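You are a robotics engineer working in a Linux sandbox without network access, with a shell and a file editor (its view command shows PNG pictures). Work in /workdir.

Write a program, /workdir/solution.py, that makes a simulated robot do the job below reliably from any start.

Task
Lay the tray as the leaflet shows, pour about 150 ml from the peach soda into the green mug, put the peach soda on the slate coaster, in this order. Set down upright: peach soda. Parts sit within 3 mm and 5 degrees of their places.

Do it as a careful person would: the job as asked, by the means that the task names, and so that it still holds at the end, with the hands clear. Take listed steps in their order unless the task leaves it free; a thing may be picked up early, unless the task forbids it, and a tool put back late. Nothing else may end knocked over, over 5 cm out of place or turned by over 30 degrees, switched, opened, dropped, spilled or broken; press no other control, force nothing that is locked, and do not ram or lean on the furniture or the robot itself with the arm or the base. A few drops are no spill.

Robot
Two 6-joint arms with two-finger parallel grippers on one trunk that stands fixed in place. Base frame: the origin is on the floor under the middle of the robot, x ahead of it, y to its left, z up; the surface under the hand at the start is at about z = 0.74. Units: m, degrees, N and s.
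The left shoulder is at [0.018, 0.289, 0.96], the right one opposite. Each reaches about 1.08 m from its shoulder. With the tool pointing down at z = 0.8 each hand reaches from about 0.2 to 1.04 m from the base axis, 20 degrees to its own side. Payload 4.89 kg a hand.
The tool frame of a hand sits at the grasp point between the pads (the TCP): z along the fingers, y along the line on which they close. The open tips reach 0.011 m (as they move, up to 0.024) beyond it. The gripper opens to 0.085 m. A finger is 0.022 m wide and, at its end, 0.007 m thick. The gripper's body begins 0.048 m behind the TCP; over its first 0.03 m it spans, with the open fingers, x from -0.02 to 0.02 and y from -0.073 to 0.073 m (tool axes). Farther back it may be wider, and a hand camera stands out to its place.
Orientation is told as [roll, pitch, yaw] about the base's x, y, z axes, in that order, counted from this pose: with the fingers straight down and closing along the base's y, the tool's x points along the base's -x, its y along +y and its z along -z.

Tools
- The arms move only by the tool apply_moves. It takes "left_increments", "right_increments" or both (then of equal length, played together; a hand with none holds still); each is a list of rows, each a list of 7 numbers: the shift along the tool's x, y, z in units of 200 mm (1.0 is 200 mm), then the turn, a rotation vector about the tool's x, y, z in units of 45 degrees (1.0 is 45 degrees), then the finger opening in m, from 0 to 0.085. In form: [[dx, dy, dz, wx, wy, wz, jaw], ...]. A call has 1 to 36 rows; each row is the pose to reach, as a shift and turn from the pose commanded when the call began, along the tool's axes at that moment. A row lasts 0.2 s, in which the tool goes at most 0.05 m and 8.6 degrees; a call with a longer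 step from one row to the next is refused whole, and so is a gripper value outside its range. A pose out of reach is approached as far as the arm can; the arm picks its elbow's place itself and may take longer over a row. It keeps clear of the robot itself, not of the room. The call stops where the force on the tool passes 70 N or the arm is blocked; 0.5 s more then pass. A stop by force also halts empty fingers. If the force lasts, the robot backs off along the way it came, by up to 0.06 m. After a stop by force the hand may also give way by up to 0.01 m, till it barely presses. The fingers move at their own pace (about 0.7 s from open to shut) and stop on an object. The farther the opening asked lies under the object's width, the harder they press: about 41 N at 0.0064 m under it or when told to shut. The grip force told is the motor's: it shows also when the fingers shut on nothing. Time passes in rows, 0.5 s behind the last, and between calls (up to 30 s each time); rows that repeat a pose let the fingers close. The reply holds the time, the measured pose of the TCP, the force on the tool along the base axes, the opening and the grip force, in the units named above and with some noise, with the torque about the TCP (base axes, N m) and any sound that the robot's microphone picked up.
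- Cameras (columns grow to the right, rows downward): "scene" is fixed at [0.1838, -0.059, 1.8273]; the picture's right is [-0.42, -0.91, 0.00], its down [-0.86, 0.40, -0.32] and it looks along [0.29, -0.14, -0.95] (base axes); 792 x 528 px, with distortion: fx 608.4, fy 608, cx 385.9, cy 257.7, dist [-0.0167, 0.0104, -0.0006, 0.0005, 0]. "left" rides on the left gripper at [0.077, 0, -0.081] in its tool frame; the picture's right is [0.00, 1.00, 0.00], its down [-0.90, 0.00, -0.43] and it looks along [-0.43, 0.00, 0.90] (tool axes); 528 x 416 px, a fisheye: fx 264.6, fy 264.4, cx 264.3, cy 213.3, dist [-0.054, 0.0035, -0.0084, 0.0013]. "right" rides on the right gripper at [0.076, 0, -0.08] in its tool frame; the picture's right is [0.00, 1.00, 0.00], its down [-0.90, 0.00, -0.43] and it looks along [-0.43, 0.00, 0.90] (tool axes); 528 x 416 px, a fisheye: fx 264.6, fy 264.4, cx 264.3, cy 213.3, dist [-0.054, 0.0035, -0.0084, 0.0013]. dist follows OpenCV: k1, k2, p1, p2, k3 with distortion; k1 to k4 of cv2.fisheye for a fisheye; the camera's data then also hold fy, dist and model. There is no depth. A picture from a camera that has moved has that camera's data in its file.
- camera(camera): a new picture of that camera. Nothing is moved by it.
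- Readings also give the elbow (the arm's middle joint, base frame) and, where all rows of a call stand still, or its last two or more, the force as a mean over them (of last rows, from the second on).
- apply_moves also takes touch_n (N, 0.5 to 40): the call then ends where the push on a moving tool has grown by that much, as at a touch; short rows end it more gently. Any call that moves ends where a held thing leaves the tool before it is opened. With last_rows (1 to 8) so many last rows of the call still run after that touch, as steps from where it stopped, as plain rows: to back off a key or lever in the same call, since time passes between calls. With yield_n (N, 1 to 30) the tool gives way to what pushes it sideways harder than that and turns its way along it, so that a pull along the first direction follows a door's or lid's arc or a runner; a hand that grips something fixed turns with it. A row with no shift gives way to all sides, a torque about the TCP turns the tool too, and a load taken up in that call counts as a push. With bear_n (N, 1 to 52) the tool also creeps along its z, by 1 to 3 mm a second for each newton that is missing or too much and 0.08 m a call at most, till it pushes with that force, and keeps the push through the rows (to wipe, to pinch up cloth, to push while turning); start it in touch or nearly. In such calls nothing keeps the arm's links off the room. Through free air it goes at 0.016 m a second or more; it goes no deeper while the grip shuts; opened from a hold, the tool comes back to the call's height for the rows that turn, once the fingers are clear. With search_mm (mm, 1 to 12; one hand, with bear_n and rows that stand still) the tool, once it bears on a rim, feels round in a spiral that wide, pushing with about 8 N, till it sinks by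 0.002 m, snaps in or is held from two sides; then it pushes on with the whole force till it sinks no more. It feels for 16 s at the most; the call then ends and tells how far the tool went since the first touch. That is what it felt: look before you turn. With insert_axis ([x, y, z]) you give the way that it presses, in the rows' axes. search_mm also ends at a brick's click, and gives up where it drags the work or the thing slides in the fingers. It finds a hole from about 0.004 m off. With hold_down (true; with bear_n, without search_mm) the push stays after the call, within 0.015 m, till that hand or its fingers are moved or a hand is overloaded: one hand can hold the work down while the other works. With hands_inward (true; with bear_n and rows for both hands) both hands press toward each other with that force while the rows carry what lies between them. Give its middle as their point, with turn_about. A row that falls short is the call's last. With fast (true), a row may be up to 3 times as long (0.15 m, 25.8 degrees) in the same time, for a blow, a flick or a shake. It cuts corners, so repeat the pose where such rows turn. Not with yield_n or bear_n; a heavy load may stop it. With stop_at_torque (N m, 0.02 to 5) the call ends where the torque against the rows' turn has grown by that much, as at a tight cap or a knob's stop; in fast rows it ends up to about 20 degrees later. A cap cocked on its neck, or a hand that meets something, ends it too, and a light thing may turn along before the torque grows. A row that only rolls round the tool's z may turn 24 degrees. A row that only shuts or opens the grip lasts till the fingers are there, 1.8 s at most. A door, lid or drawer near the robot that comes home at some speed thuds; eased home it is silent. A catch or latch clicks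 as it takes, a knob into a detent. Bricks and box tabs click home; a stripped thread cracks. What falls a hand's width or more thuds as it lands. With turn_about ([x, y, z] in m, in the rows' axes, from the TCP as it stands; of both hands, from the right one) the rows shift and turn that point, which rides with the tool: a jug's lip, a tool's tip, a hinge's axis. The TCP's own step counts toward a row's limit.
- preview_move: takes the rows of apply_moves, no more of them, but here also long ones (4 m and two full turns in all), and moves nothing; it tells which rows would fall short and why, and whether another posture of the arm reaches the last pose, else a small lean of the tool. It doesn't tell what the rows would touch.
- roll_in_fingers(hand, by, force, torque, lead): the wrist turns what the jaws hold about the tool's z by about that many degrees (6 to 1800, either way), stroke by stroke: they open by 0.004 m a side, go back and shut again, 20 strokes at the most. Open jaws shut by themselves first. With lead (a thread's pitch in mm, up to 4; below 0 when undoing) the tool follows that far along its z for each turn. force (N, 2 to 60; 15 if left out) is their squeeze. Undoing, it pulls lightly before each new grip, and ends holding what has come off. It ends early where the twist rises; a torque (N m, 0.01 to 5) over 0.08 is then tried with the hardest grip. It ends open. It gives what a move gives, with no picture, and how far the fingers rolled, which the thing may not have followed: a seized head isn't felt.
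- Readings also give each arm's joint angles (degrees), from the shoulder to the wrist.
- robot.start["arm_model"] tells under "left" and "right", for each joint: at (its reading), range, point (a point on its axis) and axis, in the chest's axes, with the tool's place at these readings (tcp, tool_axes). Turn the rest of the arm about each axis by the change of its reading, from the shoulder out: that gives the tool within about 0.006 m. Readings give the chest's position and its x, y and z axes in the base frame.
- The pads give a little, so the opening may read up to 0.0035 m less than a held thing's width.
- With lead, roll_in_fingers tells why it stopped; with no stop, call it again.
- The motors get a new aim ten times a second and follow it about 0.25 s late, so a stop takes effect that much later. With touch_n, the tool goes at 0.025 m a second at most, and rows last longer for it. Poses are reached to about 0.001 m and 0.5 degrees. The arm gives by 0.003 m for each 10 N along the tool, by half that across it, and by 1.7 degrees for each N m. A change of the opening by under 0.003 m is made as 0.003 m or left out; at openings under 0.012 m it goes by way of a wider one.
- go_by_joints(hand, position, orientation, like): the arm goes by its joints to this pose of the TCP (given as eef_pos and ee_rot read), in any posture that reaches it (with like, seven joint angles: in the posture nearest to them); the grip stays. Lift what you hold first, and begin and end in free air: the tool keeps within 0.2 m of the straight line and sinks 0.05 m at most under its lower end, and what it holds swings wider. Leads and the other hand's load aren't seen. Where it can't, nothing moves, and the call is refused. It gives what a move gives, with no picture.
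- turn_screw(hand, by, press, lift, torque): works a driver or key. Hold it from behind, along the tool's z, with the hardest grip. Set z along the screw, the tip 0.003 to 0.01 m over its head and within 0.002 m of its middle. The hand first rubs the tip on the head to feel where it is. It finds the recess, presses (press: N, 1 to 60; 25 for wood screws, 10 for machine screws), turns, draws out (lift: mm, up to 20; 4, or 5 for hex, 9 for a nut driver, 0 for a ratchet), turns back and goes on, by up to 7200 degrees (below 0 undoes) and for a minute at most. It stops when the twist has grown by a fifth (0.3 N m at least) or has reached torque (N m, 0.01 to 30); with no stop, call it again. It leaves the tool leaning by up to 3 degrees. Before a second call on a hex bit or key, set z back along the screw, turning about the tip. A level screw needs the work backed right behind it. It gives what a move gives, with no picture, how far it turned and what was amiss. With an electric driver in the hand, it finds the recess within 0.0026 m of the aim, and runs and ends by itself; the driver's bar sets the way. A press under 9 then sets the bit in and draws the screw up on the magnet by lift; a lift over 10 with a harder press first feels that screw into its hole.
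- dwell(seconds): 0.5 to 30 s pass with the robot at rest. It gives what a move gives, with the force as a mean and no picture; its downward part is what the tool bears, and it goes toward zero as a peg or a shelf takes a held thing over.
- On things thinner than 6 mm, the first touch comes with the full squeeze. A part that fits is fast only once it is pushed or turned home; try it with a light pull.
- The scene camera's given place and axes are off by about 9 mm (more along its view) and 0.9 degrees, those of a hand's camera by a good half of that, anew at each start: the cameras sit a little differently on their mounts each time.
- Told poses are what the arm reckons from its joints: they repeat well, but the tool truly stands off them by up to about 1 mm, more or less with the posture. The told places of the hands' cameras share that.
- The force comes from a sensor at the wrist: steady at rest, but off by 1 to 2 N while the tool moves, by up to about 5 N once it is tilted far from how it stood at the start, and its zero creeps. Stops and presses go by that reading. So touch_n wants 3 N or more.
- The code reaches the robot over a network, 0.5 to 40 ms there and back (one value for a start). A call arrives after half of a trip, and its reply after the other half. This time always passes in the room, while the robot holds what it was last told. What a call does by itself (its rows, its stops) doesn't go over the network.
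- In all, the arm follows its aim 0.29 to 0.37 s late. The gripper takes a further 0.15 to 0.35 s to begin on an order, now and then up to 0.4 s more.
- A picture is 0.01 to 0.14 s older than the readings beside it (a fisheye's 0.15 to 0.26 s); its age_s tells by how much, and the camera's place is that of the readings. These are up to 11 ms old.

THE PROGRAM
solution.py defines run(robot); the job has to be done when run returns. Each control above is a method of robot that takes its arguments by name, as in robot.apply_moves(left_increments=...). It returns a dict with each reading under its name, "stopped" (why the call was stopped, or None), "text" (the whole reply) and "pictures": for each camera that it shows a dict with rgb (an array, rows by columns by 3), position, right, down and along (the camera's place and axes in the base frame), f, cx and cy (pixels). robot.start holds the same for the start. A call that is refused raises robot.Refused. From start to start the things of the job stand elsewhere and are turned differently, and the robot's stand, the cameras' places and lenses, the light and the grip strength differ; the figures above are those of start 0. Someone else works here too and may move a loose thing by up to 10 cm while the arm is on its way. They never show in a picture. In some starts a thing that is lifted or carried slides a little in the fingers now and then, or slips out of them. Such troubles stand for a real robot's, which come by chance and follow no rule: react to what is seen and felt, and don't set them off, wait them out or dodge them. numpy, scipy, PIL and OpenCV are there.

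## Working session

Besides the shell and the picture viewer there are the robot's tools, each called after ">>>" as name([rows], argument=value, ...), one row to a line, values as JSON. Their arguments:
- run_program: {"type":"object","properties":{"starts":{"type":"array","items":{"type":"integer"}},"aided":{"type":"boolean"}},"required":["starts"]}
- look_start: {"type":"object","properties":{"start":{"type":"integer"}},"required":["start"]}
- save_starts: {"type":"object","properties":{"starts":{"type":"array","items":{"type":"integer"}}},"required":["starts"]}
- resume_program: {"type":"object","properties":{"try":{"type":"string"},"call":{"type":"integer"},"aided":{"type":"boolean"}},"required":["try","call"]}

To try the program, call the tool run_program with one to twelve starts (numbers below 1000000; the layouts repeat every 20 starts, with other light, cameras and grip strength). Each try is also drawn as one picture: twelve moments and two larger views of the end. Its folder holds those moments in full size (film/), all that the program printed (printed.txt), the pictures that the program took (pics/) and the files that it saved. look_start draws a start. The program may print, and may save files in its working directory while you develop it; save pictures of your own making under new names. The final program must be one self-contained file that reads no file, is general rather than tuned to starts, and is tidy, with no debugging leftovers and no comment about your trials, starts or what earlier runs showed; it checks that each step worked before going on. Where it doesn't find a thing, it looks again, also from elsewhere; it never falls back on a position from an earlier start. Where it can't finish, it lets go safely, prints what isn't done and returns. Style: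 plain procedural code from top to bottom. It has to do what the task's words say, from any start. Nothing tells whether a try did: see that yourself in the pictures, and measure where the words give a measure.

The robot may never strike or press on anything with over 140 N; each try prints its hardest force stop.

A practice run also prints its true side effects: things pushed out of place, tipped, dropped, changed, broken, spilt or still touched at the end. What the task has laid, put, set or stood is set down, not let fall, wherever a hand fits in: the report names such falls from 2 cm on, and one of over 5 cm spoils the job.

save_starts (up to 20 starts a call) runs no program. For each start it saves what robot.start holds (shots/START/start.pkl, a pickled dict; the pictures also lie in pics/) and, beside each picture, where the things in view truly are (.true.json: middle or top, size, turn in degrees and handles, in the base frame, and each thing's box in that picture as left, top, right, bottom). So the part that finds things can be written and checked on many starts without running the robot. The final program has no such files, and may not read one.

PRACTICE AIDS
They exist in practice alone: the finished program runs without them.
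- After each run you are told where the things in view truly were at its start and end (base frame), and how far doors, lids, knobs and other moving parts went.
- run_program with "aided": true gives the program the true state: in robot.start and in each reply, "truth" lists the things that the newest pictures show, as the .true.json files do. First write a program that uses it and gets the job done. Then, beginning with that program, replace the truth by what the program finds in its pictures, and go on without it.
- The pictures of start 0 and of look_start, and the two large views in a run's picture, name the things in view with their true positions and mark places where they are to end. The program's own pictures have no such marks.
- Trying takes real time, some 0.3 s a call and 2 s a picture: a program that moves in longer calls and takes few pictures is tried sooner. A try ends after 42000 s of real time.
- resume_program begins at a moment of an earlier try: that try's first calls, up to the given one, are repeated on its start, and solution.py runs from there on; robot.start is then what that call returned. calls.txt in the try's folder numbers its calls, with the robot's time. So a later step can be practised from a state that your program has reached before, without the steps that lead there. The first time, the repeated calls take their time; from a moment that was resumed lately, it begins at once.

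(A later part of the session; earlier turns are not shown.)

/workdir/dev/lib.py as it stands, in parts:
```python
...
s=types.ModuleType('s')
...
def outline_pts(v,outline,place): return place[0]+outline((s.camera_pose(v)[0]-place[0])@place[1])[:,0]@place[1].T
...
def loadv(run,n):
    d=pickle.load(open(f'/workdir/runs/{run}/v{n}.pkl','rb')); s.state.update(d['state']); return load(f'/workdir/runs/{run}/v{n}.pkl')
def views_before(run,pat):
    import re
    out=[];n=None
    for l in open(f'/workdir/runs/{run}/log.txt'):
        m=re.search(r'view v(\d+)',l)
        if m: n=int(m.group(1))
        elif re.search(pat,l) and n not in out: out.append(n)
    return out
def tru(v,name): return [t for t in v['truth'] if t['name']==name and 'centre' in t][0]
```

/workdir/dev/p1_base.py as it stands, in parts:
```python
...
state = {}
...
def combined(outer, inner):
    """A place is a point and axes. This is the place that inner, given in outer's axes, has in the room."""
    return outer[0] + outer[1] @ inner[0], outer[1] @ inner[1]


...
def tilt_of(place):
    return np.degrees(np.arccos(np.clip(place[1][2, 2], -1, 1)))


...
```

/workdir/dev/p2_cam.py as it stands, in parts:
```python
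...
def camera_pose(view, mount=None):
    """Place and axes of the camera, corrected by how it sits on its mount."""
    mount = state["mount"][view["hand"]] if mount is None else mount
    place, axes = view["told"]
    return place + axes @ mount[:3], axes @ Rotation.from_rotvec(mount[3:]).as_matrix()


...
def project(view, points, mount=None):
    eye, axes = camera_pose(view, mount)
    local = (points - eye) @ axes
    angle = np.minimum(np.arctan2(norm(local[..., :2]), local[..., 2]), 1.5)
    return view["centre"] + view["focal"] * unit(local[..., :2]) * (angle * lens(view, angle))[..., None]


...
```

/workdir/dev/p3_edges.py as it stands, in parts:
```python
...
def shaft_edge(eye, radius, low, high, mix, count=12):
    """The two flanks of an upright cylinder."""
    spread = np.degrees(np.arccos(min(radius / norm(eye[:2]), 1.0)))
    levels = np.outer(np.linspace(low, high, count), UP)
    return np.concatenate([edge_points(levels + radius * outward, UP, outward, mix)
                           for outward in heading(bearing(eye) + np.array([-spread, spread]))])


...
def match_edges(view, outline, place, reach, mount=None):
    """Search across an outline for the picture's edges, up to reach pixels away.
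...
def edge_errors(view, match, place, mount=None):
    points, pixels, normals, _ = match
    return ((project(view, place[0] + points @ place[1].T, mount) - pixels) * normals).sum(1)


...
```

```bash
cd /workdir/dev; cat p6_look.py p7_lay.py
```

```text
# ---------------------------------------------------------------- keeping track of the things

WHOLE_TABLE = (0.68, 0.0), (0.42, 0.75)
LOOKOUTS = [(hand, x, y * SIDE[hand]) for x, y in ((0.5, 0.42), (0.55, 0.12), (0.78, 0.42), (0.75, 0.14)) for hand in HANDS]
ROUND = ("saucer", "mug", "pot", "lid", "bottle")


def is_free(name, place):
    """Whether a thing can stand at a place, given where the others are."""
    for other, there in state["things"].items():
        x, y, z = relative(there, place)[0]
        if other == "leaflet":
            taken = x > -0.04 and -0.07 < y < 0.37
        elif other == "tray":
            taken = z < RECESS_FLOOR / 2 and abs(x) < TRAY_HALF[0] and abs(y) < TRAY_HALF[1]
        else:
            taken = kind_of(other) in ROUND and np.hypot(x, y) < 0.04 and abs(z) < 0.003
        if taken and other != name:
            return False
    return True


def note_sticks(views):
    """Tell by their heads' colours which stick stands in which hole of the block."""
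    holes = [combined(state["things"]["block"], (np.array([0, y, BLOCK_FLOOR]), np.eye(3))) for y in BLOCK_HOLES]
    for name, colour in (("stirrer", "orange"), ("pick", "red"), ("straw", "dark")):
        if name not in state["taken"]:
            heads = np.array([point + ring(0.003, STICK_LENGTH[name] - 0.006, 4) for point, _ in holes])
            state["things"][name] = holes.pop(int(np.argmax(colour_share(views, colour, heads))))


def note(name, place, views):
    """Remember a thing's place, and the places of what goes with it."""
    things = state["things"]
    if name == "tray":
        for part in state["laid"]:
            things[part] = combined(place, relative(things["tray"], things[part]))
    things[name] = place
    if name == "block":
        note_sticks(views)
    if name == "lime" and name not in state["taken"]:
        things["dish"] = np.r_[place[0][:2], TABLE], np.eye(3)


def spot(name, views, middle, span, level=None):
    """Search the views for a thing. Returns whether it was found."""
    level = TABLE + DISH_HEIGHT * (name == "lime") if level is None else level
    places = [place for place in find(kind_of(name), views, level, middle, span) if is_free(name, place)]
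    if places:
        note(name, places[0], views)
    return bool(places)


def still_there(name, views, least=0.55):
    """Refine a thing's place. Returns False where the views don't show it about there."""
    place = state["things"][name]
    freedom = ON_TABLE / 5 + np.diag([0, 0, 0.0005 * (name in ("bottle", "tray")), 0, 0, 0])
    if name in STICK_LENGTH:
        freedom = np.diag([0.0005, 0.0005, 0, 0.03, 0.03, 0])
    fitted, share = fit_outline(OUTLINES[kind_of(name)], place, views, freedom)
    if share > least:
        note(name, fitted, views)
    return share > least


def look_around(what, found, views):
    """Add views from elsewhere till found(views) is true."""
    for hand, x, y in LOOKOUTS:
        if views and found(views):
            return
        if hand not in state["load"]:
            park(OTHER[hand])
            state["jaw"][hand] = WIDE
            views.append(look_from(hand, pose_at([x, y, 1.08])))
    if not found(views):
        raise RuntimeError(f"the {what} was not found")


def spot_tray_roughly(views):
    for score, place in likely_places("tray", views, TABLE, *WHOLE_TABLE, count=1):
        if score > 0.55:
            state["things"]["tray"] = place
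            return True
    return False


def calibrate_on_tray(hand, views):
    """Look at the tray from several sides and find the hand camera's true place from that."""
    side = SIDE[hand]
    for level in (1.0, 1.04):
        x, y, _ = state["things"]["tray"][0]
        for out, yaw in ((0.08, -100), (0.03, 0), (0.08, 80)):
            views.append(look_from(hand, pose_at([x - 0.04, y + side * out, level + 0.02 * (yaw != 0)], side * yaw)))
        for some in (views, views[-3:]):
            state["mount"][hand] = np.zeros(6)
            spot_tray_roughly(some[-3:])
            tray, share = calibrate(hand, some, state["things"]["tray"])
            if share > 0.75:
                state["things"]["tray"] = tray
                return
    raise RuntimeError(f"the {hand} camera could not be calibrated on the tray")


def survey():
    """Calibrate both hand cameras and find every thing of the job."""
    things = state["things"]
    look_around("tray", spot_tray_roughly, [make_view(hand, state["reply"]["pictures"][hand]) for hand in HANDS])
    x, y, _ = things["tray"][0]
    own = {hand: [look_from(hand, pose_at([x - 0.08, y + 0.36 * SIDE[hand], 1.08]))] for hand in HANDS}
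    calibrate_on_tray("left", own["left"])
    park("left")
    calibrate_on_tray("right", own["right"])
    views = own["left"] + own["right"]
    behind_tray = things["tray"][0][:2] + [0.27, -0.15], (0.17, 0.3)
    look_around("leaflet", lambda seen: spot("leaflet", seen, *behind_tray), views)
    for name in ("bottle", "block", "mug", "left saucer", "right saucer", "pot", "lid", "lime", "coaster"):
        look_around(name, lambda seen: spot(name, seen, *WHOLE_TABLE), views)
    things["right saucer"], things["left saucer"] = sorted([things[name] for name in RECESSES], key=lambda p: p[0][1])


def find_again(hand, name, views):
    """Search for a thing that is not where it was: first near by, then all over the table."""
    name = "block" if name in STICK_LENGTH else name
    point = state["things"][name][0]
    if spot(name, views, point[:2], 0.13):
        return
    if hand not in state["load"]:
        state["jaw"][hand] = WIDE
        views = [look_from(hand, raised_to(hand, pose_at(np.r_[point[:2], 0.8]), 1.03))]
        if spot(name, views, point[:2], 0.2):
            return
    look_around(name, lambda seen: spot(name, seen[-2:], *WHOLE_TABLE), [])


# ---------------------------------------------------------------- taking and setting down

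# For each kind: its width in the jaws; the openings before and in the grip; the height of the pinch on
# it and the pinch's distance from the fingertips; how deep it sinks into its seat; the hand's yaws
# relative to it; the turns that make no difference to it; the leans of the hand to choose from.
Grip = namedtuple("Grip", "width wide tight height depth seat yaws turns leans")
ALL_ROUND, FROM_ABOVE = tuple(range(0, 360, 15)), (0, 15, 30)
GRIPS = {"saucer": Grip(0.078, WIDE, 0.073, 0.012, 0.006, 0.005, ALL_ROUND, ALL_ROUND, (0, 15)),
         "mug": Grip(0.0735, WIDE, 0.067, 0.078, 0.018, 0.012, (165, 180, 195), (0,), FROM_ABOVE),
         "pot": Grip(0.062, WIDE, 0.056, 0.037, 0.015, 0.012, ALL_ROUND, ALL_ROUND, FROM_ABOVE),
         "lime": Grip(0.0067, 0.035, 0.0063, 0.014, 0.009, 0.024, (0, 180), (0, 180), FROM_ABOVE),
         "lid": Grip(0.016, 0.045, 0.011, 0.025, 0.008, 0.008, ALL_ROUND, ALL_ROUND, (0, 15)),
         "straw": Grip(0.008, 0.035, 0.003, 0.147, 0.018, 0.026, ALL_ROUND, ALL_ROUND, FROM_ABOVE),
         "stirrer": Grip(0.018, 0.04, 0.013, 0.132, 0.015, 0.026, ALL_ROUND, ALL_ROUND, FROM_ABOVE),
         "pick": Grip(0.015, 0.04, 0.010, 0.084, 0.012, 0.026, ALL_ROUND, ALL_ROUND, FROM_ABOVE),
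         "bottle": Grip(0.059, WIDE, 0.056, 0.076, 0.015, 0.0, ALL_ROUND, ALL_ROUND, (65,))}
BASES = {"mug": ("left saucer", SAUCER_FLOOR * UP), "pot": ("right saucer", SAUCER_FLOOR * UP),
         "lime": ("mug", MUG_RIM * X + MUG_HEIGHT * UP), "lid": ("pot", (POT_HEIGHT - LID_PLUG) * UP),
         "bottle": ("coaster", COASTER_HEIGHT * UP)}


def goal_of(name):
    """The place where a thing is to end."""
    things = state["things"]
    tray = things["tray"]
    if name in RECESSES:
        return combined(tray, (np.r_[RECESSES[name], RECESS_FLOOR], np.eye(3)))
    if name in SOCKETS:
        return combined(tray, (np.r_[SOCKETS[name], SOCKET_FLOOR], np.eye(3)))
    base, offset = BASES[name]
    point = (things[base][0] + goal_of(base)[0]) / 2 if base in RECESSES else things[base][0]
    return point + tray[1] @ offset, tray[1] @ turn(UP, 90.0 * (name == "mug"))


def grip_poses(hand, name, place, yaws, lean):
    """Poses in which a hand grips a thing at a place, for yaws counted from the thing's own."""
    grip = GRIPS[kind_of(name)]
    pinch = place[0] + (grip.height + 0.008 * np.sin(np.radians(lean)) * (grip.depth < 0.01)) * place[1][:, 2]
    poses = np.array([pose_at(pinch, bearing(place[1][:, 0]) + yaw, lean) for yaw in yaws])
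    poses[:, :3] -= (fingertip(grip.width) - grip.depth) * tool_axes(poses)[:, :, 2]
    return facing_poses(hand, poses)


def way_out(name, poses):
    """The shift that takes open fingers well clear of a thing."""
    return 0.125 * UP - 0.03 * tool_axes(poses)[..., 2] if name == "bottle" else 0.085 * UP


def grip_costs(hand, name, place, lean, ignoring):
    poses, opening = grip_poses(hand, name, place, ALL_ROUND, lean), GRIPS[kind_of(name)].wide
    return awkwardness(hand, poses, opening, ignoring, way_out(name, poses))


def seats_of(name):
    """A thing itself and what it sits in: the fingers clear these by the way it is gripped."""
    return name, *{"mug": ["left saucer"], "pot": ["right saucer"], "lime": ["dish", "mug"], "lid": ["pot"]}.get(name, [])


def plan_grip(name, blocked):
    """The hand, lean and yaw that suit best both to take a thing and to set it down."""
    grip, place, options = GRIPS[kind_of(name)], state["things"][name], []
    for hand in HANDS:
        for lean in grip.leans:
            taking = grip_costs(hand, name, place, lean, seats_of(name))
            setting = grip_costs(hand, name, goal_of(name), lean, seats_of(name))
            for yaw in grip.yaws:
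                cost = taking[yaw // 15] + min(setting[(yaw + spin) % 360 // 15] for spin in grip.turns)
                cost += sum(10 for tried in blocked if abs(wrap(bearing(place[1][:, 0]) + yaw - tried, 180)) < 35)
                cost += 0.12 * (lean - grip.leans[0]) + 4 * (name == "bottle" and hand == "left")
                options.append((cost, hand, lean, yaw))
    cost, hand, lean, yaw = min(options)
    if cost >= 100:
        raise RuntimeError(f"no hand can bring the {name} to its place")
    return hand, lean, yaw


def close_in(name, blocked):
    """Bring a hand up to a thing till two views in a row show it there. Returns the hand and its grip pose."""
    things = state["things"]
    for _ in range(5):
        hand, lean, yaw = plan_grip(name, blocked)
        park(OTHER[hand])
        state["jaw"][hand], planned = GRIPS[kind_of(name)].wide, things[name][0]
        pose = grip_poses(hand, name, things[name], [yaw], lean)[0]
        travel(hand, shifted(pose, way_out(name, pose)), rest=3)
        for nearer in (True, False):
            views = [take_view(hand)]
            if name in STICK_LENGTH and name not in state["taken"]:
                follow_block(views)
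            if not still_there(name, views):
                find_again(hand, name, views)
                break
            if norm(things[name][0] - planned) > 0.02:
                break
            pose = grip_poses(hand, name, things[name], [yaw], lean)[0]
            if not nearer:
                return hand, pose
            go(hand, [shifted(pose, way_out(name, pose) * 0.6)], rest=3)
    raise RuntimeError(f"the {name} could not be seen from close by")


def follow_block(views):
    """Refine the block's place, and with it the places of the sticks in it."""
    things = state["things"]
    block, share = fit_outline(block_outline, things["block"], views, ON_TABLE / 5)
    if share > 0.5:
        for name in set(STICK_LENGTH) - state["taken"]:
            things[name] = combined(block, relative(things["block"], things[name]))
        things["block"] = block


def between_pads(hand, name):
    """A thing's place in the tool's axes once the pads have centred it."""
    point, axes = relative(measured(hand), state["things"][name])
    height, flat = GRIPS[kind_of(name)].height, np.array([1.0, 0.0, 1.0])
    up = unit(axes[:, 2] * flat)
    left = unit(np.cross(up, {"mug": axes[:, 0], "lime": axes[:, 0] * flat}.get(name, np.cross(Y, up))))
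    return (point + height * axes[:, 2]) * flat - height * up, np.stack([np.cross(left, up), left, up], 1)


def is_holding(hand, name):
    return reading(hand, "grip_force") > 0.6 and abs(reading(hand, "opening") - GRIPS[kind_of(name)].width) < 0.0045


def squeeze(hand, name):
    """Shut the jaws on a thing. The lime's grip is so light that the jaws may stop short of it at first."""
    grip = GRIPS[kind_of(name)]
    set_jaw(hand, grip.tight)
    for _ in range(12):
        if name != "lime" or reading(hand, "grip_force") > 1.4:
            return
        set_jaw(hand, grip.width + 0.007)
        set_jaw(hand, grip.tight)


def take(name):
    """Grip a thing and lift it clear. Returns the hand that holds it."""
    grip, blocked = GRIPS[kind_of(name)], []
    for _ in range(4):
        hand, pose = close_in(name, blocked)
        for _ in range(2):
            if not move(hand, [shifted(pose, way_out(name, pose) / 2), pose], step=0.005, touch_n=6):
                go(hand, [pose], rest=1)
                squeeze(hand, name)
                break
        if is_holding(hand, name):
            state["load"][hand] = name, between_pads(hand, name)
            state["taken"].add(name)
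            go(hand, [shifted(pose, (0.02 + grip.seat) * UP)], step=0.012)
            return hand
        blocked.append(pose[3])
        set_jaw(hand, grip.wide)
        go(hand, [shifted(pose, way_out(name, pose))], step=0.02)
    raise RuntimeError(f"the {name} could not be gripped")


def check_load(hand, views):
    """Make sure that the hand still holds its thing, and see whether that has slid down in the fingers."""
    name, held = state["load"][hand]
    if not is_holding(hand, name):
        raise RuntimeError(f"the {name} has slipped out of the fingers")
    if name in STICK_LENGTH:
        return
    tool = measured(hand)
    place, closing, still = combined(tool, held), tool[1][:, 1], np.zeros(3)
    freedom = np.array([np.r_[0.004 * UP, still], np.r_[0.001 * closing, still],
                        np.r_[still, 0.02 * closing * (name != "lime")], np.r_[still, 0.03 * UP * (name == "mug")]]).T
    height = GRIPS[kind_of(name)].height
    pinch = place[0] + height * place[1][:, 2]
    (point, axes), share = fit_outline(OUTLINES[kind_of(name)], place, views, freedom, (12, 5, 2.5), pinch)
    slide = point + height * axes[:, 2] - pinch
    if share > 0.45 and slide[2] < -0.0015:
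        state["load"][hand] = name, relative(tool, (point - (slide @ closing) * closing, axes))


def pose_for(hand, goal, yaw):
    """The pose near a yaw in which the hand has its load at a goal."""
    name, (point, axes) = state["load"][hand]
    pose = pose_of(goal[0], goal[1] @ axes.T)
    pose[3] = yaw + wrap(pose[3] - yaw, 360 / len(GRIPS[kind_of(name)].turns))
    return shifted(pose, -tool_axes(pose) @ point)


def best_yaw(hand, goal):
    name = state["load"][hand][0]
    poses = facing_poses(hand, np.array([pose_for(hand, goal, yaw) for yaw in GRIPS[kind_of(name)].turns]))
    costs = awkwardness(hand, poses, GRIPS[kind_of(name)].wide, seats_of(name), way_out(name, poses))
    return poses[np.argmin(costs + np.abs(poses[:, 3] - current_pose(hand)[3]) / 300), 3]


def check_seat(hand, name, views):
    """Refine the place where a thing is to go. Returns False if that has been moved away."""
    base = "coaster" if name == "bottle" else "tray"
    if not still_there(base, views, 0.3):
        find_again(hand, base, views)
        return False
    if name == "lime":
        still_there("mug", views)
    return True


def lower(hand, pose):
    """Lower the load till it touches, and feel for its seat. Returns whether it went all the way in."""
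    name = state["load"][hand][0]

    def sink(height):
        level = np.r_[pose[:2], measured(hand)[0][2], pose[3:]]
        return move(hand, [level, shifted(pose, height * UP)], step=0.004, touch_n=4)

    def gap():
        return measured(hand)[0][2] - pose[2]

    deepest, play = -0.002 if name == "lime" else -0.01, max(GRIPS[kind_of(name)].seat / 2, 0.003)
    if not sink(GRIPS[kind_of(name)].seat + 0.005):
        sink(deepest)
    if gap() > play and is_holding(hand, name):
        move(hand, [shifted(pose, (gap() + 0.003) * UP)])
        sink(deepest)
    if gap() > play and is_holding(hand, name) and (name in STICK_LENGTH or name == "lid"):
        state["reply"] = state["robot"].apply_moves(
            **{f"{hand}_increments": [[0.0] * 6 + [state["jaw"][hand]]] * 2}, bear_n=6, search_mm=5,
            insert_axis=[float(part) for part in -UP @ measured(hand)[1]])
    return gap() < play and is_holding(hand, name)


def let_go(hand):
    """Open the fingers where the load stands and draw them clear."""
    name, held = state["load"].pop(hand)
    state["things"][name] = combined(measured(hand), held)
    set_jaw(hand, GRIPS[kind_of(name)].wide)
    pose = current_pose(hand)
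    go(hand, [shifted(pose, way_out(name, pose))], step=0.025, rest=3)


def set_down(hand):
    """Carry the load to its place, seat it there and let go."""
    name = state["load"][hand][0]
    for _ in range(4):
        yaw, above = best_yaw(hand, goal_of(name)), (GRIPS[kind_of(name)].seat + 0.025) * UP
        travel(hand, shifted(pose_for(hand, goal_of(name), yaw), above), rest=3, eased=name == "bottle")
        views = [take_view(hand)]
        check_load(hand, views)
        if not check_seat(hand, name, views):
            continue
        if lower(hand, pose_for(hand, goal_of(name), yaw)):
            let_go(hand)
            point, axes = state["things"][name]
            state["things"][name] = np.r_[point[:2], goal_of(name)[0][2]], turn(UP, bearing(axes[:, 0]))
            return
        go(hand, [shifted(current_pose(hand), above)], step=0.02)
    raise RuntimeError(f"the {name} does not go into its place")


def misplacement(name, views):
    """How far the views show a thing from its place, in parts of what the task allows."""
    if name != "bottle":
        still_there("tray", views, 0.3)
    if name in STICK_LENGTH:
        state["things"][name] = goal_of(name)
    if not still_there(name, views, 0.4):
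        return np.inf
    point, axes = relative(goal_of(name), state["things"][name])
    off = norm((point + axes[:, 2] * STICK_LENGTH.get(name, 0.0) / 2)[:2])
    turned = abs(wrap(bearing(axes[:, 0]), 180)) if name in ("mug", "lime") else 0.0
    return max(off / (0.02 if name == "bottle" else 0.003), turned / 5)


def straighten(hand, name):
    """Stand a stick that leans in its socket upright, by shutting the jaws on it along its lean."""
    grip, yaw = GRIPS[name], current_pose(hand)[3]
    along = bearing(state["things"][name][1][:, 2]) + 90
    poses = grip_poses(hand, name, goal_of(name), ALL_ROUND, 0)
    costs = awkwardness(hand, poses, grip.wide, [name], way_out(name, poses))
    pose = poses[np.argmin(costs + np.abs(wrap(poses[:, 3] - along, 180)) / 5 + np.abs(poses[:, 3] - yaw) / 200)]
    if costs.min() < 100:
        state["jaw"][hand] = grip.wide
        travel(hand, shifted(pose, 0.06 * UP))
        if not move(hand, [pose], step=0.005, touch_n=5):
            set_jaw(hand, grip.width - 0.002)
            set_jaw(hand, grip.width + 0.004)
            set_jaw(hand, grip.wide)
        go(hand, [shifted(pose, 0.06 * UP)], step=0.02, rest=3)


def bring(name):
    """Take a thing to its place, and again where it slipped or does not sit well."""
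    for allowed in (0.6, 0.7, 0.85, 1.0):
        hand = take(name)
        set_down(hand)
        state["laid"].add(name)
        error = misplacement(name, [take_view(hand)])
        for _ in range(8 * (name in STICK_LENGTH)):
            if 0.65 < error < 2:
                straighten(hand, name)
                error = misplacement(name, [take_view(hand)])
        if error < (2 if name in STICK_LENGTH else allowed):
            return
        state["laid"].discard(name)
    raise RuntimeError(f"the {name} does not stay at its place")
```

```bash
cd /workdir/dev; cat p8_pour.py p9_run.py hooks.py dry.py dropper.py x8.py lib.py t2.py ed.py
```

```text
# ---------------------------------------------------------------- pouring

WANTED_ML, MUG_FLOOR = 150.0, 0.01
# The bottle's lip by its tilt: how far it stays short of the mug's middle, and how high over the rim.
LIP_TILTS = (0, 30, 50, 65, 75, 85, 95)
LIP_SHORT = (0.06, 0.025, 0.006, 0.006, 0.006, 0.006, 0.008)
LIP_HIGH = (0.23, 0.16, 0.09, 0.046, 0.03, 0.021, 0.018)
SAFE_TILT, FIRST_TILT, LAST_TILT, ML_PER_DEGREE = 55.0, 66.0, 105.0, 18.0


def mug_radius(height):
    return np.interp(height, [MUG_FLOOR, MUG_HEIGHT], [0.0284, 0.0339])


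def wall_blueness(view, heights):
    """How blue the mug's far wall looks at each height. The soda and its foam are bluer than the glass."""
    mug = state["things"]["mug"][0]
    around = heading(bearing(mug - camera_pose(view)[0]) + np.linspace(-35, 35, 21))
    wall = mug + mug_radius(heights)[:, None, None] * around + heights[:, None, None] * UP
    return np.median(sample(view["image"], project(view, wall)) @ [0.0, -0.55, 1.0], 1)


def ml_in_mug(view, empty):
    """The amount in the mug, from the height up to which its wall looks other than in the empty mug."""
    heights = np.arange(0.002, 0.0855, 0.0005)
    change = wall_blueness(view, heights) - wall_blueness(empty, heights)
    steps = [min(change[k - 8:k].mean(), np.median(change[:k]) + 0.08) - change[k + 1:k + 9].mean()
             for k in range(8, len(heights) - 8)]
    if max(steps) < 0.04:
        return 0.0
    k = 8 + int(np.argmax(steps))
    wet, dry = change[k - 8:k - 4].mean(), change[k + 5:k + 9].mean()
    level = heights[k - 6] + 0.0005 * (np.clip((change[k - 6:k + 7] - dry) / max(wet - dry, 0.01), 0, 1).sum() - 0.5)
    return max(1e6 * np.pi * mug_radius((level + MUG_FLOOR) / 2) ** 2 * (level - MUG_FLOOR), 1.0)


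def pouring_poses(hand, yaw, tilts):
    """The poses in which the bottle is tilted so far toward yaw, its lip over the mug and beside the lime."""
    _, (point, axes) = state["load"][hand]
    aim = state["things"]["mug"][0] + MUG_HEIGHT * UP - 0.004 * SIDE[hand] * heading(yaw + 90)
    poses = []
    for tilt in tilts:
        lip = aim - np.interp(tilt, LIP_TILTS, LIP_SHORT) * heading(yaw) + np.interp(tilt, LIP_TILTS, LIP_HIGH) * UP
        pose = pose_of(lip, turn(UP, yaw) @ turn(Y, tilt) @ axes.T)
        poses.append(shifted(pose, -tool_axes(pose) @ (point + axes @ [BOTTLE_MOUTH, 0.0, BOTTLE_HEIGHT])))
    return np.array(poses)


def tilt_bottle(hand, yaw, start, end, rest=0):
    tilts = np.linspace(start, end, 2 + int(abs(end - start) / 7))[1:]
    go(hand, pouring_poses(hand, yaw, tilts), step=0.049, swing=8.4, rest=rest)


def pouring_yaw(hand):
    def cost(yaw):
        poses = pouring_poses(hand, yaw, LIP_TILTS)
        return awkwardness(hand, poses, state["jaw"][hand], ["mug"], 0.0 * UP).max() + abs(abs(yaw) - 50) / 10
    return min(-SIDE[hand] * np.arange(20, 61, 5), key=cost)


def watch(watcher, point, busy):
    """Look at a point from its side with the free hand, clear of the other hand's busy poses."""
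    side = SIDE[watcher]
    poses = np.array([pose_at(point + [ahead, side * aside, 1.3 * aside - 0.02], 0, 0, -side * 30)
                      for aside in np.arange(0.11, 0.2, 0.01) for ahead in (0.04, 0.07, 0.01)])
    room = clearance(watcher, poses, hand_balls(WIDE), other_poses=busy)
    state["jaw"][watcher] = WIDE
    return look_from(watcher, poses[np.argmax(np.minimum(room, 0.02) - (slack(watcher, poses) < 0))])


def pour(hand, yaw, empty, tilt, poured):
    """Tilt the bottle on, watching the level, till enough is on its way; then tilt back. Returns the last tilt."""
    tilt_bottle(hand, yaw, SAFE_TILT, tilt)
    history = [(state["reply"]["t"] - 0.7, poured)] * 2
    while True:
        poured = max(ml_in_mug(take_view(OTHER[hand]), empty), poured - 3)
        history.append((state["reply"]["t"], poured))
        rate = max((poured - history[-3][1]) / (history[-1][0] - history[-3][0]), 0.0)
        missing = WANTED_ML - poured - 1.1 * rate
        if missing <= 0 or tilt >= LAST_TILT or len(history) > 60:
            break
        wanted_rate = np.clip(missing / 1.5, 10, 20)
        change = np.clip(0.7 * rate / ML_PER_DEGREE + 0.5 * (wanted_rate ** 0.5 - rate ** 0.5), -1.5, 2.5)
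        tilt_bottle(hand, yaw, tilt, tilt + change)
        tilt += change
    tilt_bottle(hand, yaw, tilt, SAFE_TILT)
    return tilt


def serve(hand):
    """Pour the wanted amount from the bottle in a hand into the mug. Returns what the mug then holds."""
    yaw, watcher = pouring_yaw(hand), OTHER[hand]
    travel(hand, pouring_poses(hand, yaw, [0])[0], eased=True)
    view = watch(watcher, state["things"]["mug"][0] + MUG_HEIGHT * UP, pouring_poses(hand, yaw, LIP_TILTS))
    if not still_there("mug", [view], 0.4):
        raise RuntimeError("the mug is not under the bottle")
    tilt_bottle(hand, yaw, 0, SAFE_TILT, rest=2)
    empty = take_view(watcher)
    check_load(hand, [empty, take_view(hand)])
    tilt, poured = FIRST_TILT, 0.0
    for _ in range(3):
        tilt = pour(hand, yaw, empty, tilt, poured) - 1
        poured = ml_in_mug(take_view(watcher), empty)
        if poured > WANTED_ML - 10:
            break
    tilt_bottle(hand, yaw, SAFE_TILT, 0)
    return poured


# ---------------------------------------------------------------- the job

def run(robot):
    state.clear()
    state.update(robot=robot, reply=robot.start, things={}, load={}, taken=set(), laid=set(),
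                 jaw=dict.fromkeys(HANDS, WIDE), mount={hand: np.zeros(6) for hand in HANDS})
    parts = ["left saucer", "right saucer", "mug", "pot", "lime", "lid", "straw", "stirrer", "pick"]
    try:
        survey()
        for name in parts:
            bring(name)
        hand = take("bottle")
        print(f"About {serve(hand):.0f} ml are in the mug.")
        set_down(hand)
        misplacement("bottle", [take_view(hand)])
    except (RuntimeError, robot.Refused) as trouble:
        print(f"Stopped: {trouble}.")

# ======== dev hooks
import pickle, time, traceback
np.set_printoptions(precision=1,suppress=True,linewidth=200)
DEV={'n':0,'truth':None,'last':{}}
NM={'saucer':'cork saucer','pot':'olive pot','lid':'olive pot lid','mug':'green mug','lime':'lime slice','block':'straw block','coaster':'slate coaster','bottle':'peach soda','tray':'drinks tray','straw':'steel straw','stirrer':'stirrer','pick':'olive pick'}
MID={'saucer':(0,0,.008),'pot':(0,0,.025),'lid':(0,0,.016),'mug':(.0175,0,.044),'lime':(0,0,0),'block':(0,0,.018),'coaster':(0,0,.004),'bottle':(0,0,.107),'tray':(0,0,.0205),'straw':(0,0,.08),'stirrer':(0,0,.0705),'pick':(0,0,.0465)}
def log(*a):
    with open('log.txt','a') as f: print(f"{state['reply'].get('t',0):6.1f}",*a,file=f)
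def versus(name,place=None):
    k=kind_of(name); place=state['things'].get(name) if place is None else place
    if place is None: return 'none'
    if k not in NM: return f"{place[0]*1000}"
    c=place[0]+place[1]@MID[k]; L=[t for t in DEV['truth'] or [] if t['name']==NM[k] and 'centre' in t]
    s=f"{c*1000} tilt {tilt_of(place):.1f} yaw {bearing(place[1][:,0]):.1f}"
    if not L: return s
    t=min(L,key=lambda t:norm(t['centre']-c))
    return s+f" | err {(c-t['centre'])*1000} ttilt {t['tilt']}"+(f" tyaw {t['yaw']}" if k in('mug','lime') else '')
def wrapped(fn,after=None,before=None):
    f=globals()[fn]
    def g(*a,**k):
        if before: before(*a,**k)
        r=f(*a,**k)
        if after: after(r,*a,**k)
        return r
    globals()[fn]=g
def take_view(hand):
    r=state['robot'].camera(camera=hand); DEV['n']+=1; DEV['truth']=r.get('truth')
    pickle.dump({'hand':hand,'picture':dict(r['pictures'][hand]),'reply':{k:v for k,v in state['reply'].items() if k not in('pictures','truth')},'truth':r.get('truth'),
                 'state':{k:v for k,v in state.items() if k not in('robot','reply')}},open(f"v{DEV['n']}.pkl",'wb'))
    log(f"view v{DEV['n']}",hand)
    for t in DEV['truth'] or []:
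        if 'centre' in t and 'saucer' not in t['name']:
            o=DEV['last'].get(t['name']); DEV['last'][t['name']]=np.array(t['centre'])
            if o is not None and norm(o-t['centre'])>0.004 and t['name'] not in [NM[kind_of(n)] for n in state['taken']-state['laid']]+[DEV.get('cur')]: log('!!MOVED',t['name'],o*1000,t['centre'],t['tilt'])
    return make_view(hand,r['pictures'][hand])
def _mv(r,hand,corners,**k):
    DEV['truth']=state['reply'].get('truth')
    if hand in state['load']:
        n,held=state['load'][hand]; c=combined(measured(hand),held); c=c[0]+c[1]@MID[kind_of(n)]
        L=[t for t in DEV['truth'] or [] if t['name']==NM[kind_of(n)] and 'centre' in t]
        if L:
            t=min(L,key=lambda t:norm(t['centre']-c)); d=(t['centre']-measured(hand)[0])@measured(hand)[1]*1000
            if DEV.get('inhand',(0,))[0]==n and norm(d-DEV['inhand'][1])>1.9: log('!!SLID',n,d-DEV['inhand'][1],'ttilt',t['tilt'])
            DEV['inhand']=n,d
    elif not state['load']: DEV.pop('inhand',0)
    snd=[l for l in state['reply']['text'].split('\n') if not l.startswith(('left_','right_','chest','t:','left joints','right joints'))and 'as much as was asked' not in l and l.strip()]
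    if r or snd or 'touch_n' in k: log('  move',hand,'off',(measured(hand)[0]-corners[-1][:3])*1000,'F',reading(hand,'ft_force'),'TOUCH' if r and 'as much as' in r else '','!!'+' '.join(snd)[:300] if snd else '')
wrapped('move',_mv)
wrapped('fit_outline',lambda r,*a,**k:DEV.update(q=r[1]))
wrapped('set_jaw',lambda r,hand,o:log('  jaw',hand,round(o*1000,1),round(r*1000,1),'N',reading(hand,'grip_force')))
wrapped('calibrate',lambda r,hand,*a:log('calibrate',hand,state['mount'][hand]*1000,round(r[1],2)))
wrapped('spot',lambda r,name,*a,**k:log('spot',name,r,versus(name)))
wrapped('still_there',lambda r,name,*a,**k:log('  there' if r else '!!NOT there',name,f"q {DEV['q']:.2f}",versus(name)))
wrapped('plan_grip',lambda r,name,*a:log('plan',name,r))
wrapped('take',lambda r,name:DEV.update(cur=NM[kind_of(name)]))
wrapped('check_load',lambda r,hand,*a:log('  load',state['load'][hand][0],f"q {DEV['q']:.2f}",'d',(state['load'][hand][1][0]-DEV['held'])*1000,versus(state['load'][hand][0],combined(measured(hand),state['load'][hand][1]))),lambda hand,*a:DEV.update(held=state['load'][hand][1][0]))
wrapped('lower',lambda r,hand,pose,*a:log('  lower' if r else '!!lower failed',(measured(hand)[0]-pose[:3])*1000,pose[3:]))
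wrapped('misplacement',lambda r,name,*a:log('SITS' if r<.6 else '!!SITS NOT',name,round(r,2),(state['things'][name][0]-goal_of(name)[0])*1000,f"tilt {tilt_of(state['things'][name]):.1f}"))
wrapped('route',lambda r,hand,*a:log('  route',hand,len(r),'z',round(r[0][2],3),'to',r[-1]*[1000,1000,1000,1,1,1]))
wrapped('ml_in_mug',lambda r,*a:log('  ML',round(r,1),'real',round(time.time()-DEV['t0'])))
wrapped('tilt_bottle',lambda r,h,y,a,b,**k:log('  tilt',round(b,1),'real',round(time.time()-DEV['t0'])))
DEV['t0']=time.time()
_run=run
def run(robot):
    _run(robot); log('END')
def pour(hand,yaw,empty,tilt,poured): return tilt
def ml_in_mug(view,empty): return 150.0

# ======== dev: let things fall on purpose during the carry
import os
RNG=np.random.default_rng(int.from_bytes(os.urandom(4),'little'))
class Dropper:
    def __init__(s,r): s.r=r; s.start=r.start; s.Refused=r.Refused
    def __getattr__(s,k): return getattr(s.r,k)
    def apply_moves(s,**k):
        for hand,(name,_) in state['load'].items():
            rows=k.get(hand+'_increments')
            if rows and DEV.get('carry') and name in DEV['drop']:
                DEV['drop'].remove(name); n=int(RNG.integers(0,max(len(rows)-5,1))); rows=[list(r) for r in rows[:n+4]]
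                for r in rows[n:]: r[6]=min(r[6]+0.025,WIDE)
                log('!!DROPPING',name,n)
                r=s.r.apply_moves(**{hand+'_increments':rows}); r=dict(s.r.dwell(seconds=1.0)); r['stopped']='the held thing left the tool'; return r
        return s.r.apply_moves(**k)
wrapped('route',lambda *a:DEV.update(carry=True))
wrapped('move',lambda *a,**k:DEV.update(carry=False))
_run2=run
def run(robot):
    DEV['drop']=DROPS(); print('drops',DEV['drop']); _run2(Dropper(robot))

def DROPS():
    return [['lime','lid','straw','stirrer','pick'],['lime','pot','straw','stirrer','pick'],['lime','right saucer','straw','stirrer','pick'],['mug','right saucer','straw','stirrer','pick']][int(RNG.choice(4,p=[.4,.2,.2,.2]))]
GRIPS['bottle']=GRIPS['bottle']._replace(tight=float(RNG.uniform(0.046,0.055)))
_ih=is_holding
def is_holding(hand,name): return _ih(hand,name) if name!='bottle' else 0.04<reading(hand,'opening')<0.066
wrapped('squeeze',lambda r,hand,name:name=='bottle' and print('bottle ask',round(GRIPS['bottle'].tight*1000,1),reading(hand,'opening')*1000,reading(hand,'grip_force')))
_bring=bring
def bring(name):
    if name in BASES and BASES[name][0] not in state['laid']: return
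    try: _bring(name)
    except RuntimeError as e:
        log('!!FAILED',name,e)
        for hand in list(state['load']):
            if is_holding(hand,name): raise
            state['load'].pop(hand); state['jaw'][hand]=WIDE; p=measured(hand)[0]; log('!!SLIP at',p*1000); take_view(hand)
            state['things'].pop(name)
            for k,(dy,yaw,z) in enumerate(((0,0,1.05),(.0,-70,.97),(0,70,.97))):
                try: look_from(hand,raised_to(hand,pose_at([p[0],p[1]+dy,.9],yaw),z))
                except RuntimeError as e: log('!!look',e)
                L=[t for t in DEV['truth'] or [] if t['name']==NM[kind_of(name)] and 'centre' in t]
                if L: t=min(L,key=lambda t:norm(t['centre']-p)); p=np.array(t['centre']); k==2 and log('!!lies',t)
import glob,pickle,sys,types,os
import numpy as np, cv2
np.set_printoptions(suppress=True,precision=2,linewidth=220)
s=types.ModuleType('s')
exec(compile(''.join(open(f).read() for f in sorted(glob.glob('/workdir/dev/p[0-9]_*.py'))),'sol','exec'),s.__dict__)
s.state.update(mount={h:np.zeros(6) for h in s.HANDS},things={},pose={},jaw={})
def load(f):
    d=pickle.load(open(f,'rb'))
    if 'picture' not in d:
        r=dict(d['reading']); h='right' if any(k in f for k in('trayR','sau','pot','lid','bot')) else 'left'
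        A=np.array([d['right'],d['down'],d['along']]).T@np.linalg.inv(np.array([[0,1,0],[-.9026,0,-.4305],[-.4305,0,.9026]]).T)
        r.update({h+'_eef_pos':d['position']-A@[.077,0,-.081],h+'_ee_rot':s.Rotation.from_matrix(A@s.FINGERS_DOWN).as_euler('xyz',degrees=True),h+'_opening':.085})
        d={'hand':h,'picture':d,'reply':r,'truth':r.get('truth')}
    s.state['reply']=d['reply']; v=s.make_view(d['hand'],d['picture']); v['truth']=d['truth']; v['d']=d; return v
def truths(views):
    T={}
    for v in views:
        for t in v['truth'] or []:
            if 'centre' in t: T[(t['name'],round(t['centre'][1],1) if 'saucer' in t['name'] else 0)]=t
    return list(T.values())
def bgr(v,k=150): return np.clip(v['image'][...,::-1]*k,0,255).astype(np.uint8).copy()
def draw(v,curves,centre,half=60,k=5,gain=1.6):
    u=s.project(v,centre).astype(int); x0,y0=max(u[0]-half,0),max(u[1]-half,0)
    im=cv2.resize(cv2.convertScaleAbs(v['d']['picture']['rgb'][y0:y0+2*half,x0:x0+2*half,::-1],alpha=gain),None,fx=k,fy=k,interpolation=cv2.INTER_CUBIC)
    for P,col in curves:
        for p in (s.project(v,P)-[x0,y0]+0.5)*k: cv2.circle(im,(int(p[0]),int(p[1])),1+(k>3),col,-1)
    return im
def mount0():
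    c=pickle.load(open('/workdir/dev/cal0.pkl','rb')); s.state['mount']={'left':np.array(c[0])[:6],'right':np.array(c[1])[:6]}
def outline_pts(v,outline,place): return place[0]+outline((s.camera_pose(v)[0]-place[0])@place[1])[:,0]@place[1].T
from mont import mont
def loadv(run,n):
    d=pickle.load(open(f'/workdir/runs/{run}/v{n}.pkl','rb')); s.state.update(d['state']); return load(f'/workdir/runs/{run}/v{n}.pkl')
def views_before(run,pat):
    import re
    out=[];n=None
    for l in open(f'/workdir/runs/{run}/log.txt'):
        m=re.search(r'view v(\d+)',l)
        if m: n=int(m.group(1))
        elif re.search(pat,l) and n not in out: out.append(n)
    return out
def tru(v,name): return [t for t in v['truth'] if t['name']==name and 'centre' in t][0]
from lib import *
import time
for d in sorted(glob.glob('../runs/01[34]_*')):
    run=d.split('/')[-1]; line=run[-2:]
    for n in views_before(run,'load bottle')[:2]:
        v=loadv(run,n); h=v['hand']; t=tru(v,'peach soda'); pl=s.combined(v['tool'],s.state['load'][h][1]); c=v['tool'][1][:,1]; up=pl[1][:,2]; z=np.zeros(3)
        F=np.array([np.r_[.004*up,z],np.r_[.001*c,z],np.r_[.001*np.cross(c,up),z],np.r_[z,.15*c],np.r_[z,.002*np.cross(c,up)]]).T
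        t0=time.time(); p,q=s.search_outline(s.bottle_outline,pl,[v],F,(14,6,2.5),pl[0]+.085*up)
        line+=f" | q {q:.2f} tilt {s.tilt_of(pl):.0f}>{s.tilt_of(p):.1f} true {t['tilt']} err {(p[0]+.107*p[1][:,2]-t['centre'])@pl[1]*1000} {time.time()-t0:.2f}s"
    print(line)
def sub(f,old,new):
    t=open(f).read(); assert t.count(old)==1,(f,old,t.count(old)); open(f,'w').write(t.replace(old,new))
def fn(f,name,new):
    t=open(f).read(); a=t.index(f"\ndef {name}(")+1; b=t.find("\n\n\n",a); b=len(t)-1 if b<0 else b
    open(f,'w').write(t[:a]+new.strip('\n')+t[b:] if new.strip() else t[:a]+t[b+3:])
```

```bash
cd /workdir/dev; export OMP_NUM_THREADS=1; cat > t3.py <<'E'
from lib import *
ims=[]
for run in ('013_start50','013_start51','013_start55','014_start61','014_start66','013_start57'):
    ns=views_before(run,'load bottle')
    if not ns: continue
    for n in ns[:2]:
        v=loadv(run,n); h=v['hand']; t=tru(v,'peach soda'); pl=s.combined(v['tool'],s.state['load'][h][1])
        print(run,n,h,t['tilt'],s.tilt_of(pl),(pl[0]+.107*pl[1][:,2]-t['centre'])*1000, (s.camera_pose(v)[0]-pl[0])@pl[1]*1000)
        im=cv2.convertScaleAbs(v['d']['picture']['rgb'][...,::-1],alpha=1.3)
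        for p in s.project(v,outline_pts(v,s.bottle_outline,pl)): cv2.circle(im,(int(p[0]),int(p[1])),1,(0,0,255),-1)
        ims.append(im)
print(len(ims))
cv2.imwrite('/tmp/a.png',np.vstack([np.hstack(ims[i:i+3]) for i in (0,3)]))
E
python3 t3.py; cat mont.py
```

```text
013_start50 57 right 54 54.90057917815418 [-0.6 -0.7  1.9] [-110.58   -0.2    58.79]
013_start50 83 right 1 0.3023993508995827 [-1.99  0.61  0.45] [-110.31   -0.6    59.24]
013_start51 51 right 38 55.10034933338607 [ 3.28  3.83 -0.49] [-106.58    1.67   59.68]
013_start51 78 right 15 0.1715730984644371 [ 2.17 -0.22 11.33] [-106.84    0.76   60.11]
013_start55 53 right 54 54.501642613609825 [0.01 0.52 0.47] [-107.88    2.45   54.75]
013_start55 77 right 0 0.298357397432759 [-0.08  0.11  0.81] [-107.46    2.92   54.32]
014_start61 51 right 55 54.80013370002764 [ 0.17 -0.02  2.37] [-113.77    1.3    40.85]
014_start61 53 right 0 0.2623815154809139 [-2.05  0.57  0.61] [-113.73    0.99   40.83]
014_start66 57 right 64 55.00000000004014 [-3.25 -3.34  5.65] [-113.6    -3.29   44.14]
014_start66 59 right 8 0.23556278479964873 [-6.27 -1.26  2.58] [-113.61   -2.98   44.47]
013_start57 50 right 39 55.00000000004012 [ 4.42  3.28 -1.61] [-112.18   -1.57   58.14]
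013_start57 79 right 17 0.1298170593625493 [ 3.81 -1.22  4.16] [-111.47   -1.5    57.85]
12
import cv2, numpy as np, sys
def mont(files, out, cols=2, scale=1.0):
    ims=[cv2.imread(f) if isinstance(f,str) else f for f in files]
    ims=[cv2.resize(i,None,fx=scale,fy=scale,interpolation=cv2.INTER_CUBIC if scale>1 else cv2.INTER_AREA) for i in ims]
    h=max(i.shape[0] for i in ims); w=max(i.shape[1] for i in ims)
    rows=(len(ims)+cols-1)//cols
    M=np.zeros((rows*h,cols*w,3),np.uint8)
    for k,i in enumerate(ims):
        M[(k//cols)*h:(k//cols)*h+i.shape[0],(k%cols)*w:(k%cols)*w+i.shape[1]]=i
    cv2.imwrite(out,M)
if __name__=='__main__':
    mont(sys.argv[4:],sys.argv[1],int(sys.argv[2]),float(sys.argv[3]))
```

View /tmp/a.png

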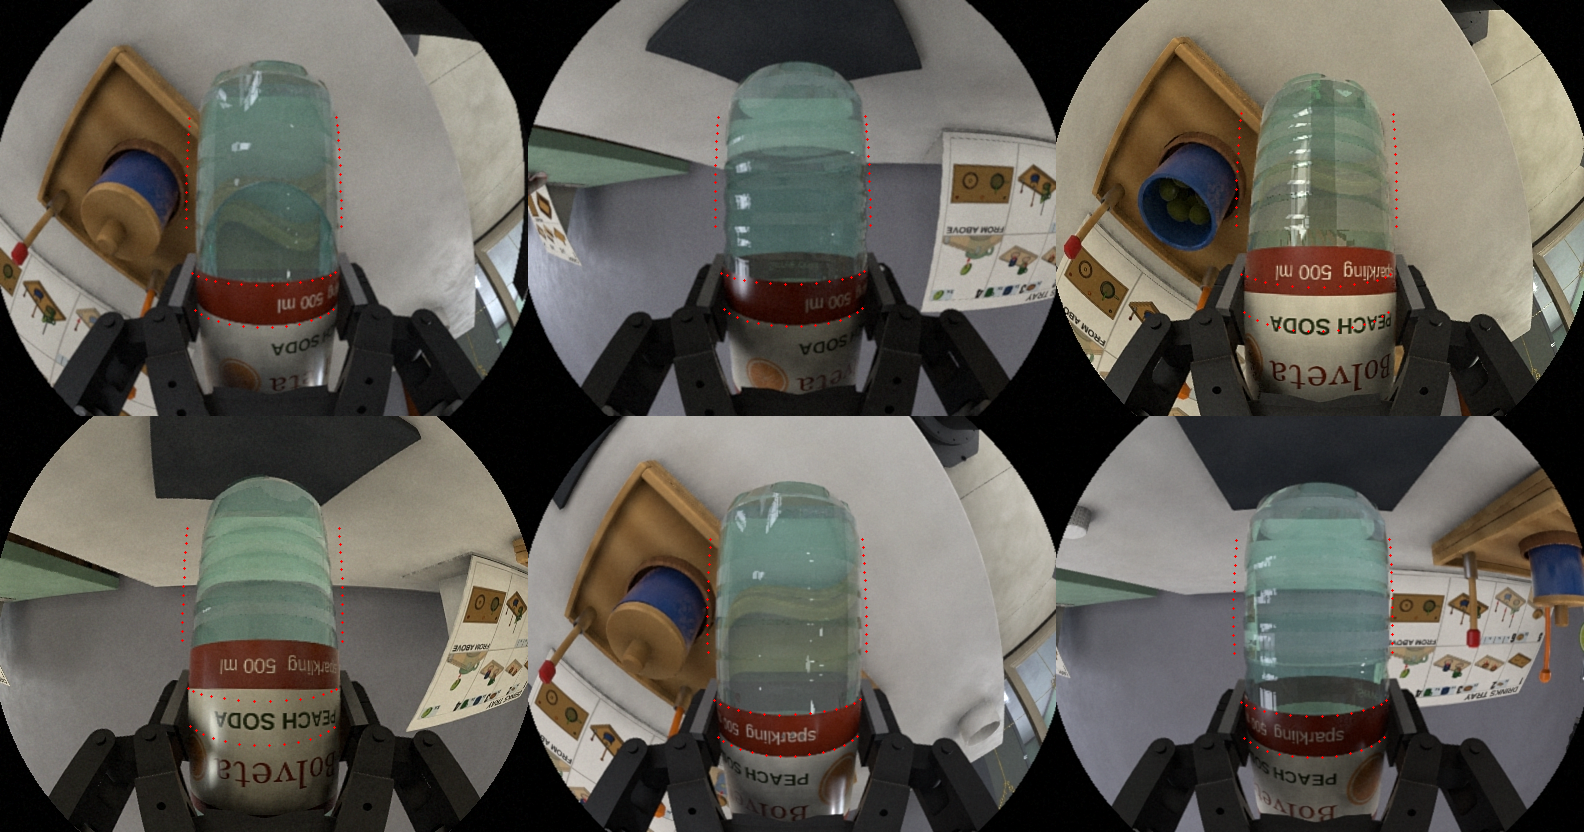

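```bash
cd /workdir/dev; export OMP_NUM_THREADS=1; cat > t3.py <<'E'
from lib import *
for d in sorted(glob.glob('../runs/01[34]_*')):
    run=d.split('/')[-1]; line=run[-2:]
    for n in views_before(run,'load bottle')[:2]:
        v=loadv(run,n); h=v['hand']; t=tru(v,'peach soda'); pl=s.combined(v['tool'],s.state['load'][h][1])
        if abs(s.tilt_of(pl)-t['tilt'])>2: continue
        for lo,hi in ((.02,.035),(.035,.05),(.05,.065),(.065,.078)):
            o=lambda e:s.shaft_edge(e,.030,lo,hi,s.ANY,14)
            m=s.match_edges(v,o,pl,8); e=s.edge_errors(v,m,pl); L=m[0]@[0,1,0]>0
            line+=f" {-(np.median(e[L])+np.median(e[~L]))/2:5.1f}"
        line+=' |'
    print(line)
E
python3 t3.py 2>/dev/null
```

```text
49  -0.5  -2.2  -2.5  -2.2 |  -0.9  -1.5  -1.8  -2.2 |
50   0.5  -2.0  -1.6  -2.2 |  -1.3  -3.1  -1.7  -2.6 |
51
52   0.3  -1.1  -1.2  -1.5 |  -0.6  -1.1  -1.0  -1.4 |
53  -0.4  -1.3  -1.9  -1.8 |  -0.6  -0.8  -1.1  -2.1 |
54  -0.8  -2.3  -2.1  -1.6 |  -1.9  -2.1  -2.3  -2.3 |
55  -1.1  -2.4  -2.2  -1.8 |  -1.2  -1.8  -1.6  -2.4 |
56  -0.2  -0.4  -0.9  -1.2 |  -0.3  -0.7  -0.8  -0.8 |
57
58  -2.0  -2.5  -2.7  -2.1 |  -1.6  -1.8  -1.9  -2.7 |
59  -1.7  -2.8  -3.0  -2.4 |  -1.3  -2.6  -1.9  -2.2 |
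68   0.7  -0.0  -0.4  -0.6 |   0.3  -0.1  -0.9  -2.9 |
60  -4.2  -4.6  -4.7   nan |  -3.8  -4.5  -5.4   nan |
61  -1.3  -3.1  -3.4   nan |  -2.2  -3.1  -2.4   nan |
62  -3.9  -4.6  -3.5   nan |  -4.0  -4.6  -3.4   nan |
63
64  -2.3  -3.3  -3.5   nan |  -2.9  -2.5  -2.1   nan |
65  -2.1  -1.9  -1.8   nan |  -2.7  -2.7  -3.5   nan |
66
67  -1.9  -2.0  -1.1   nan |  -0.4  -2.7  -1.9   nan |
```

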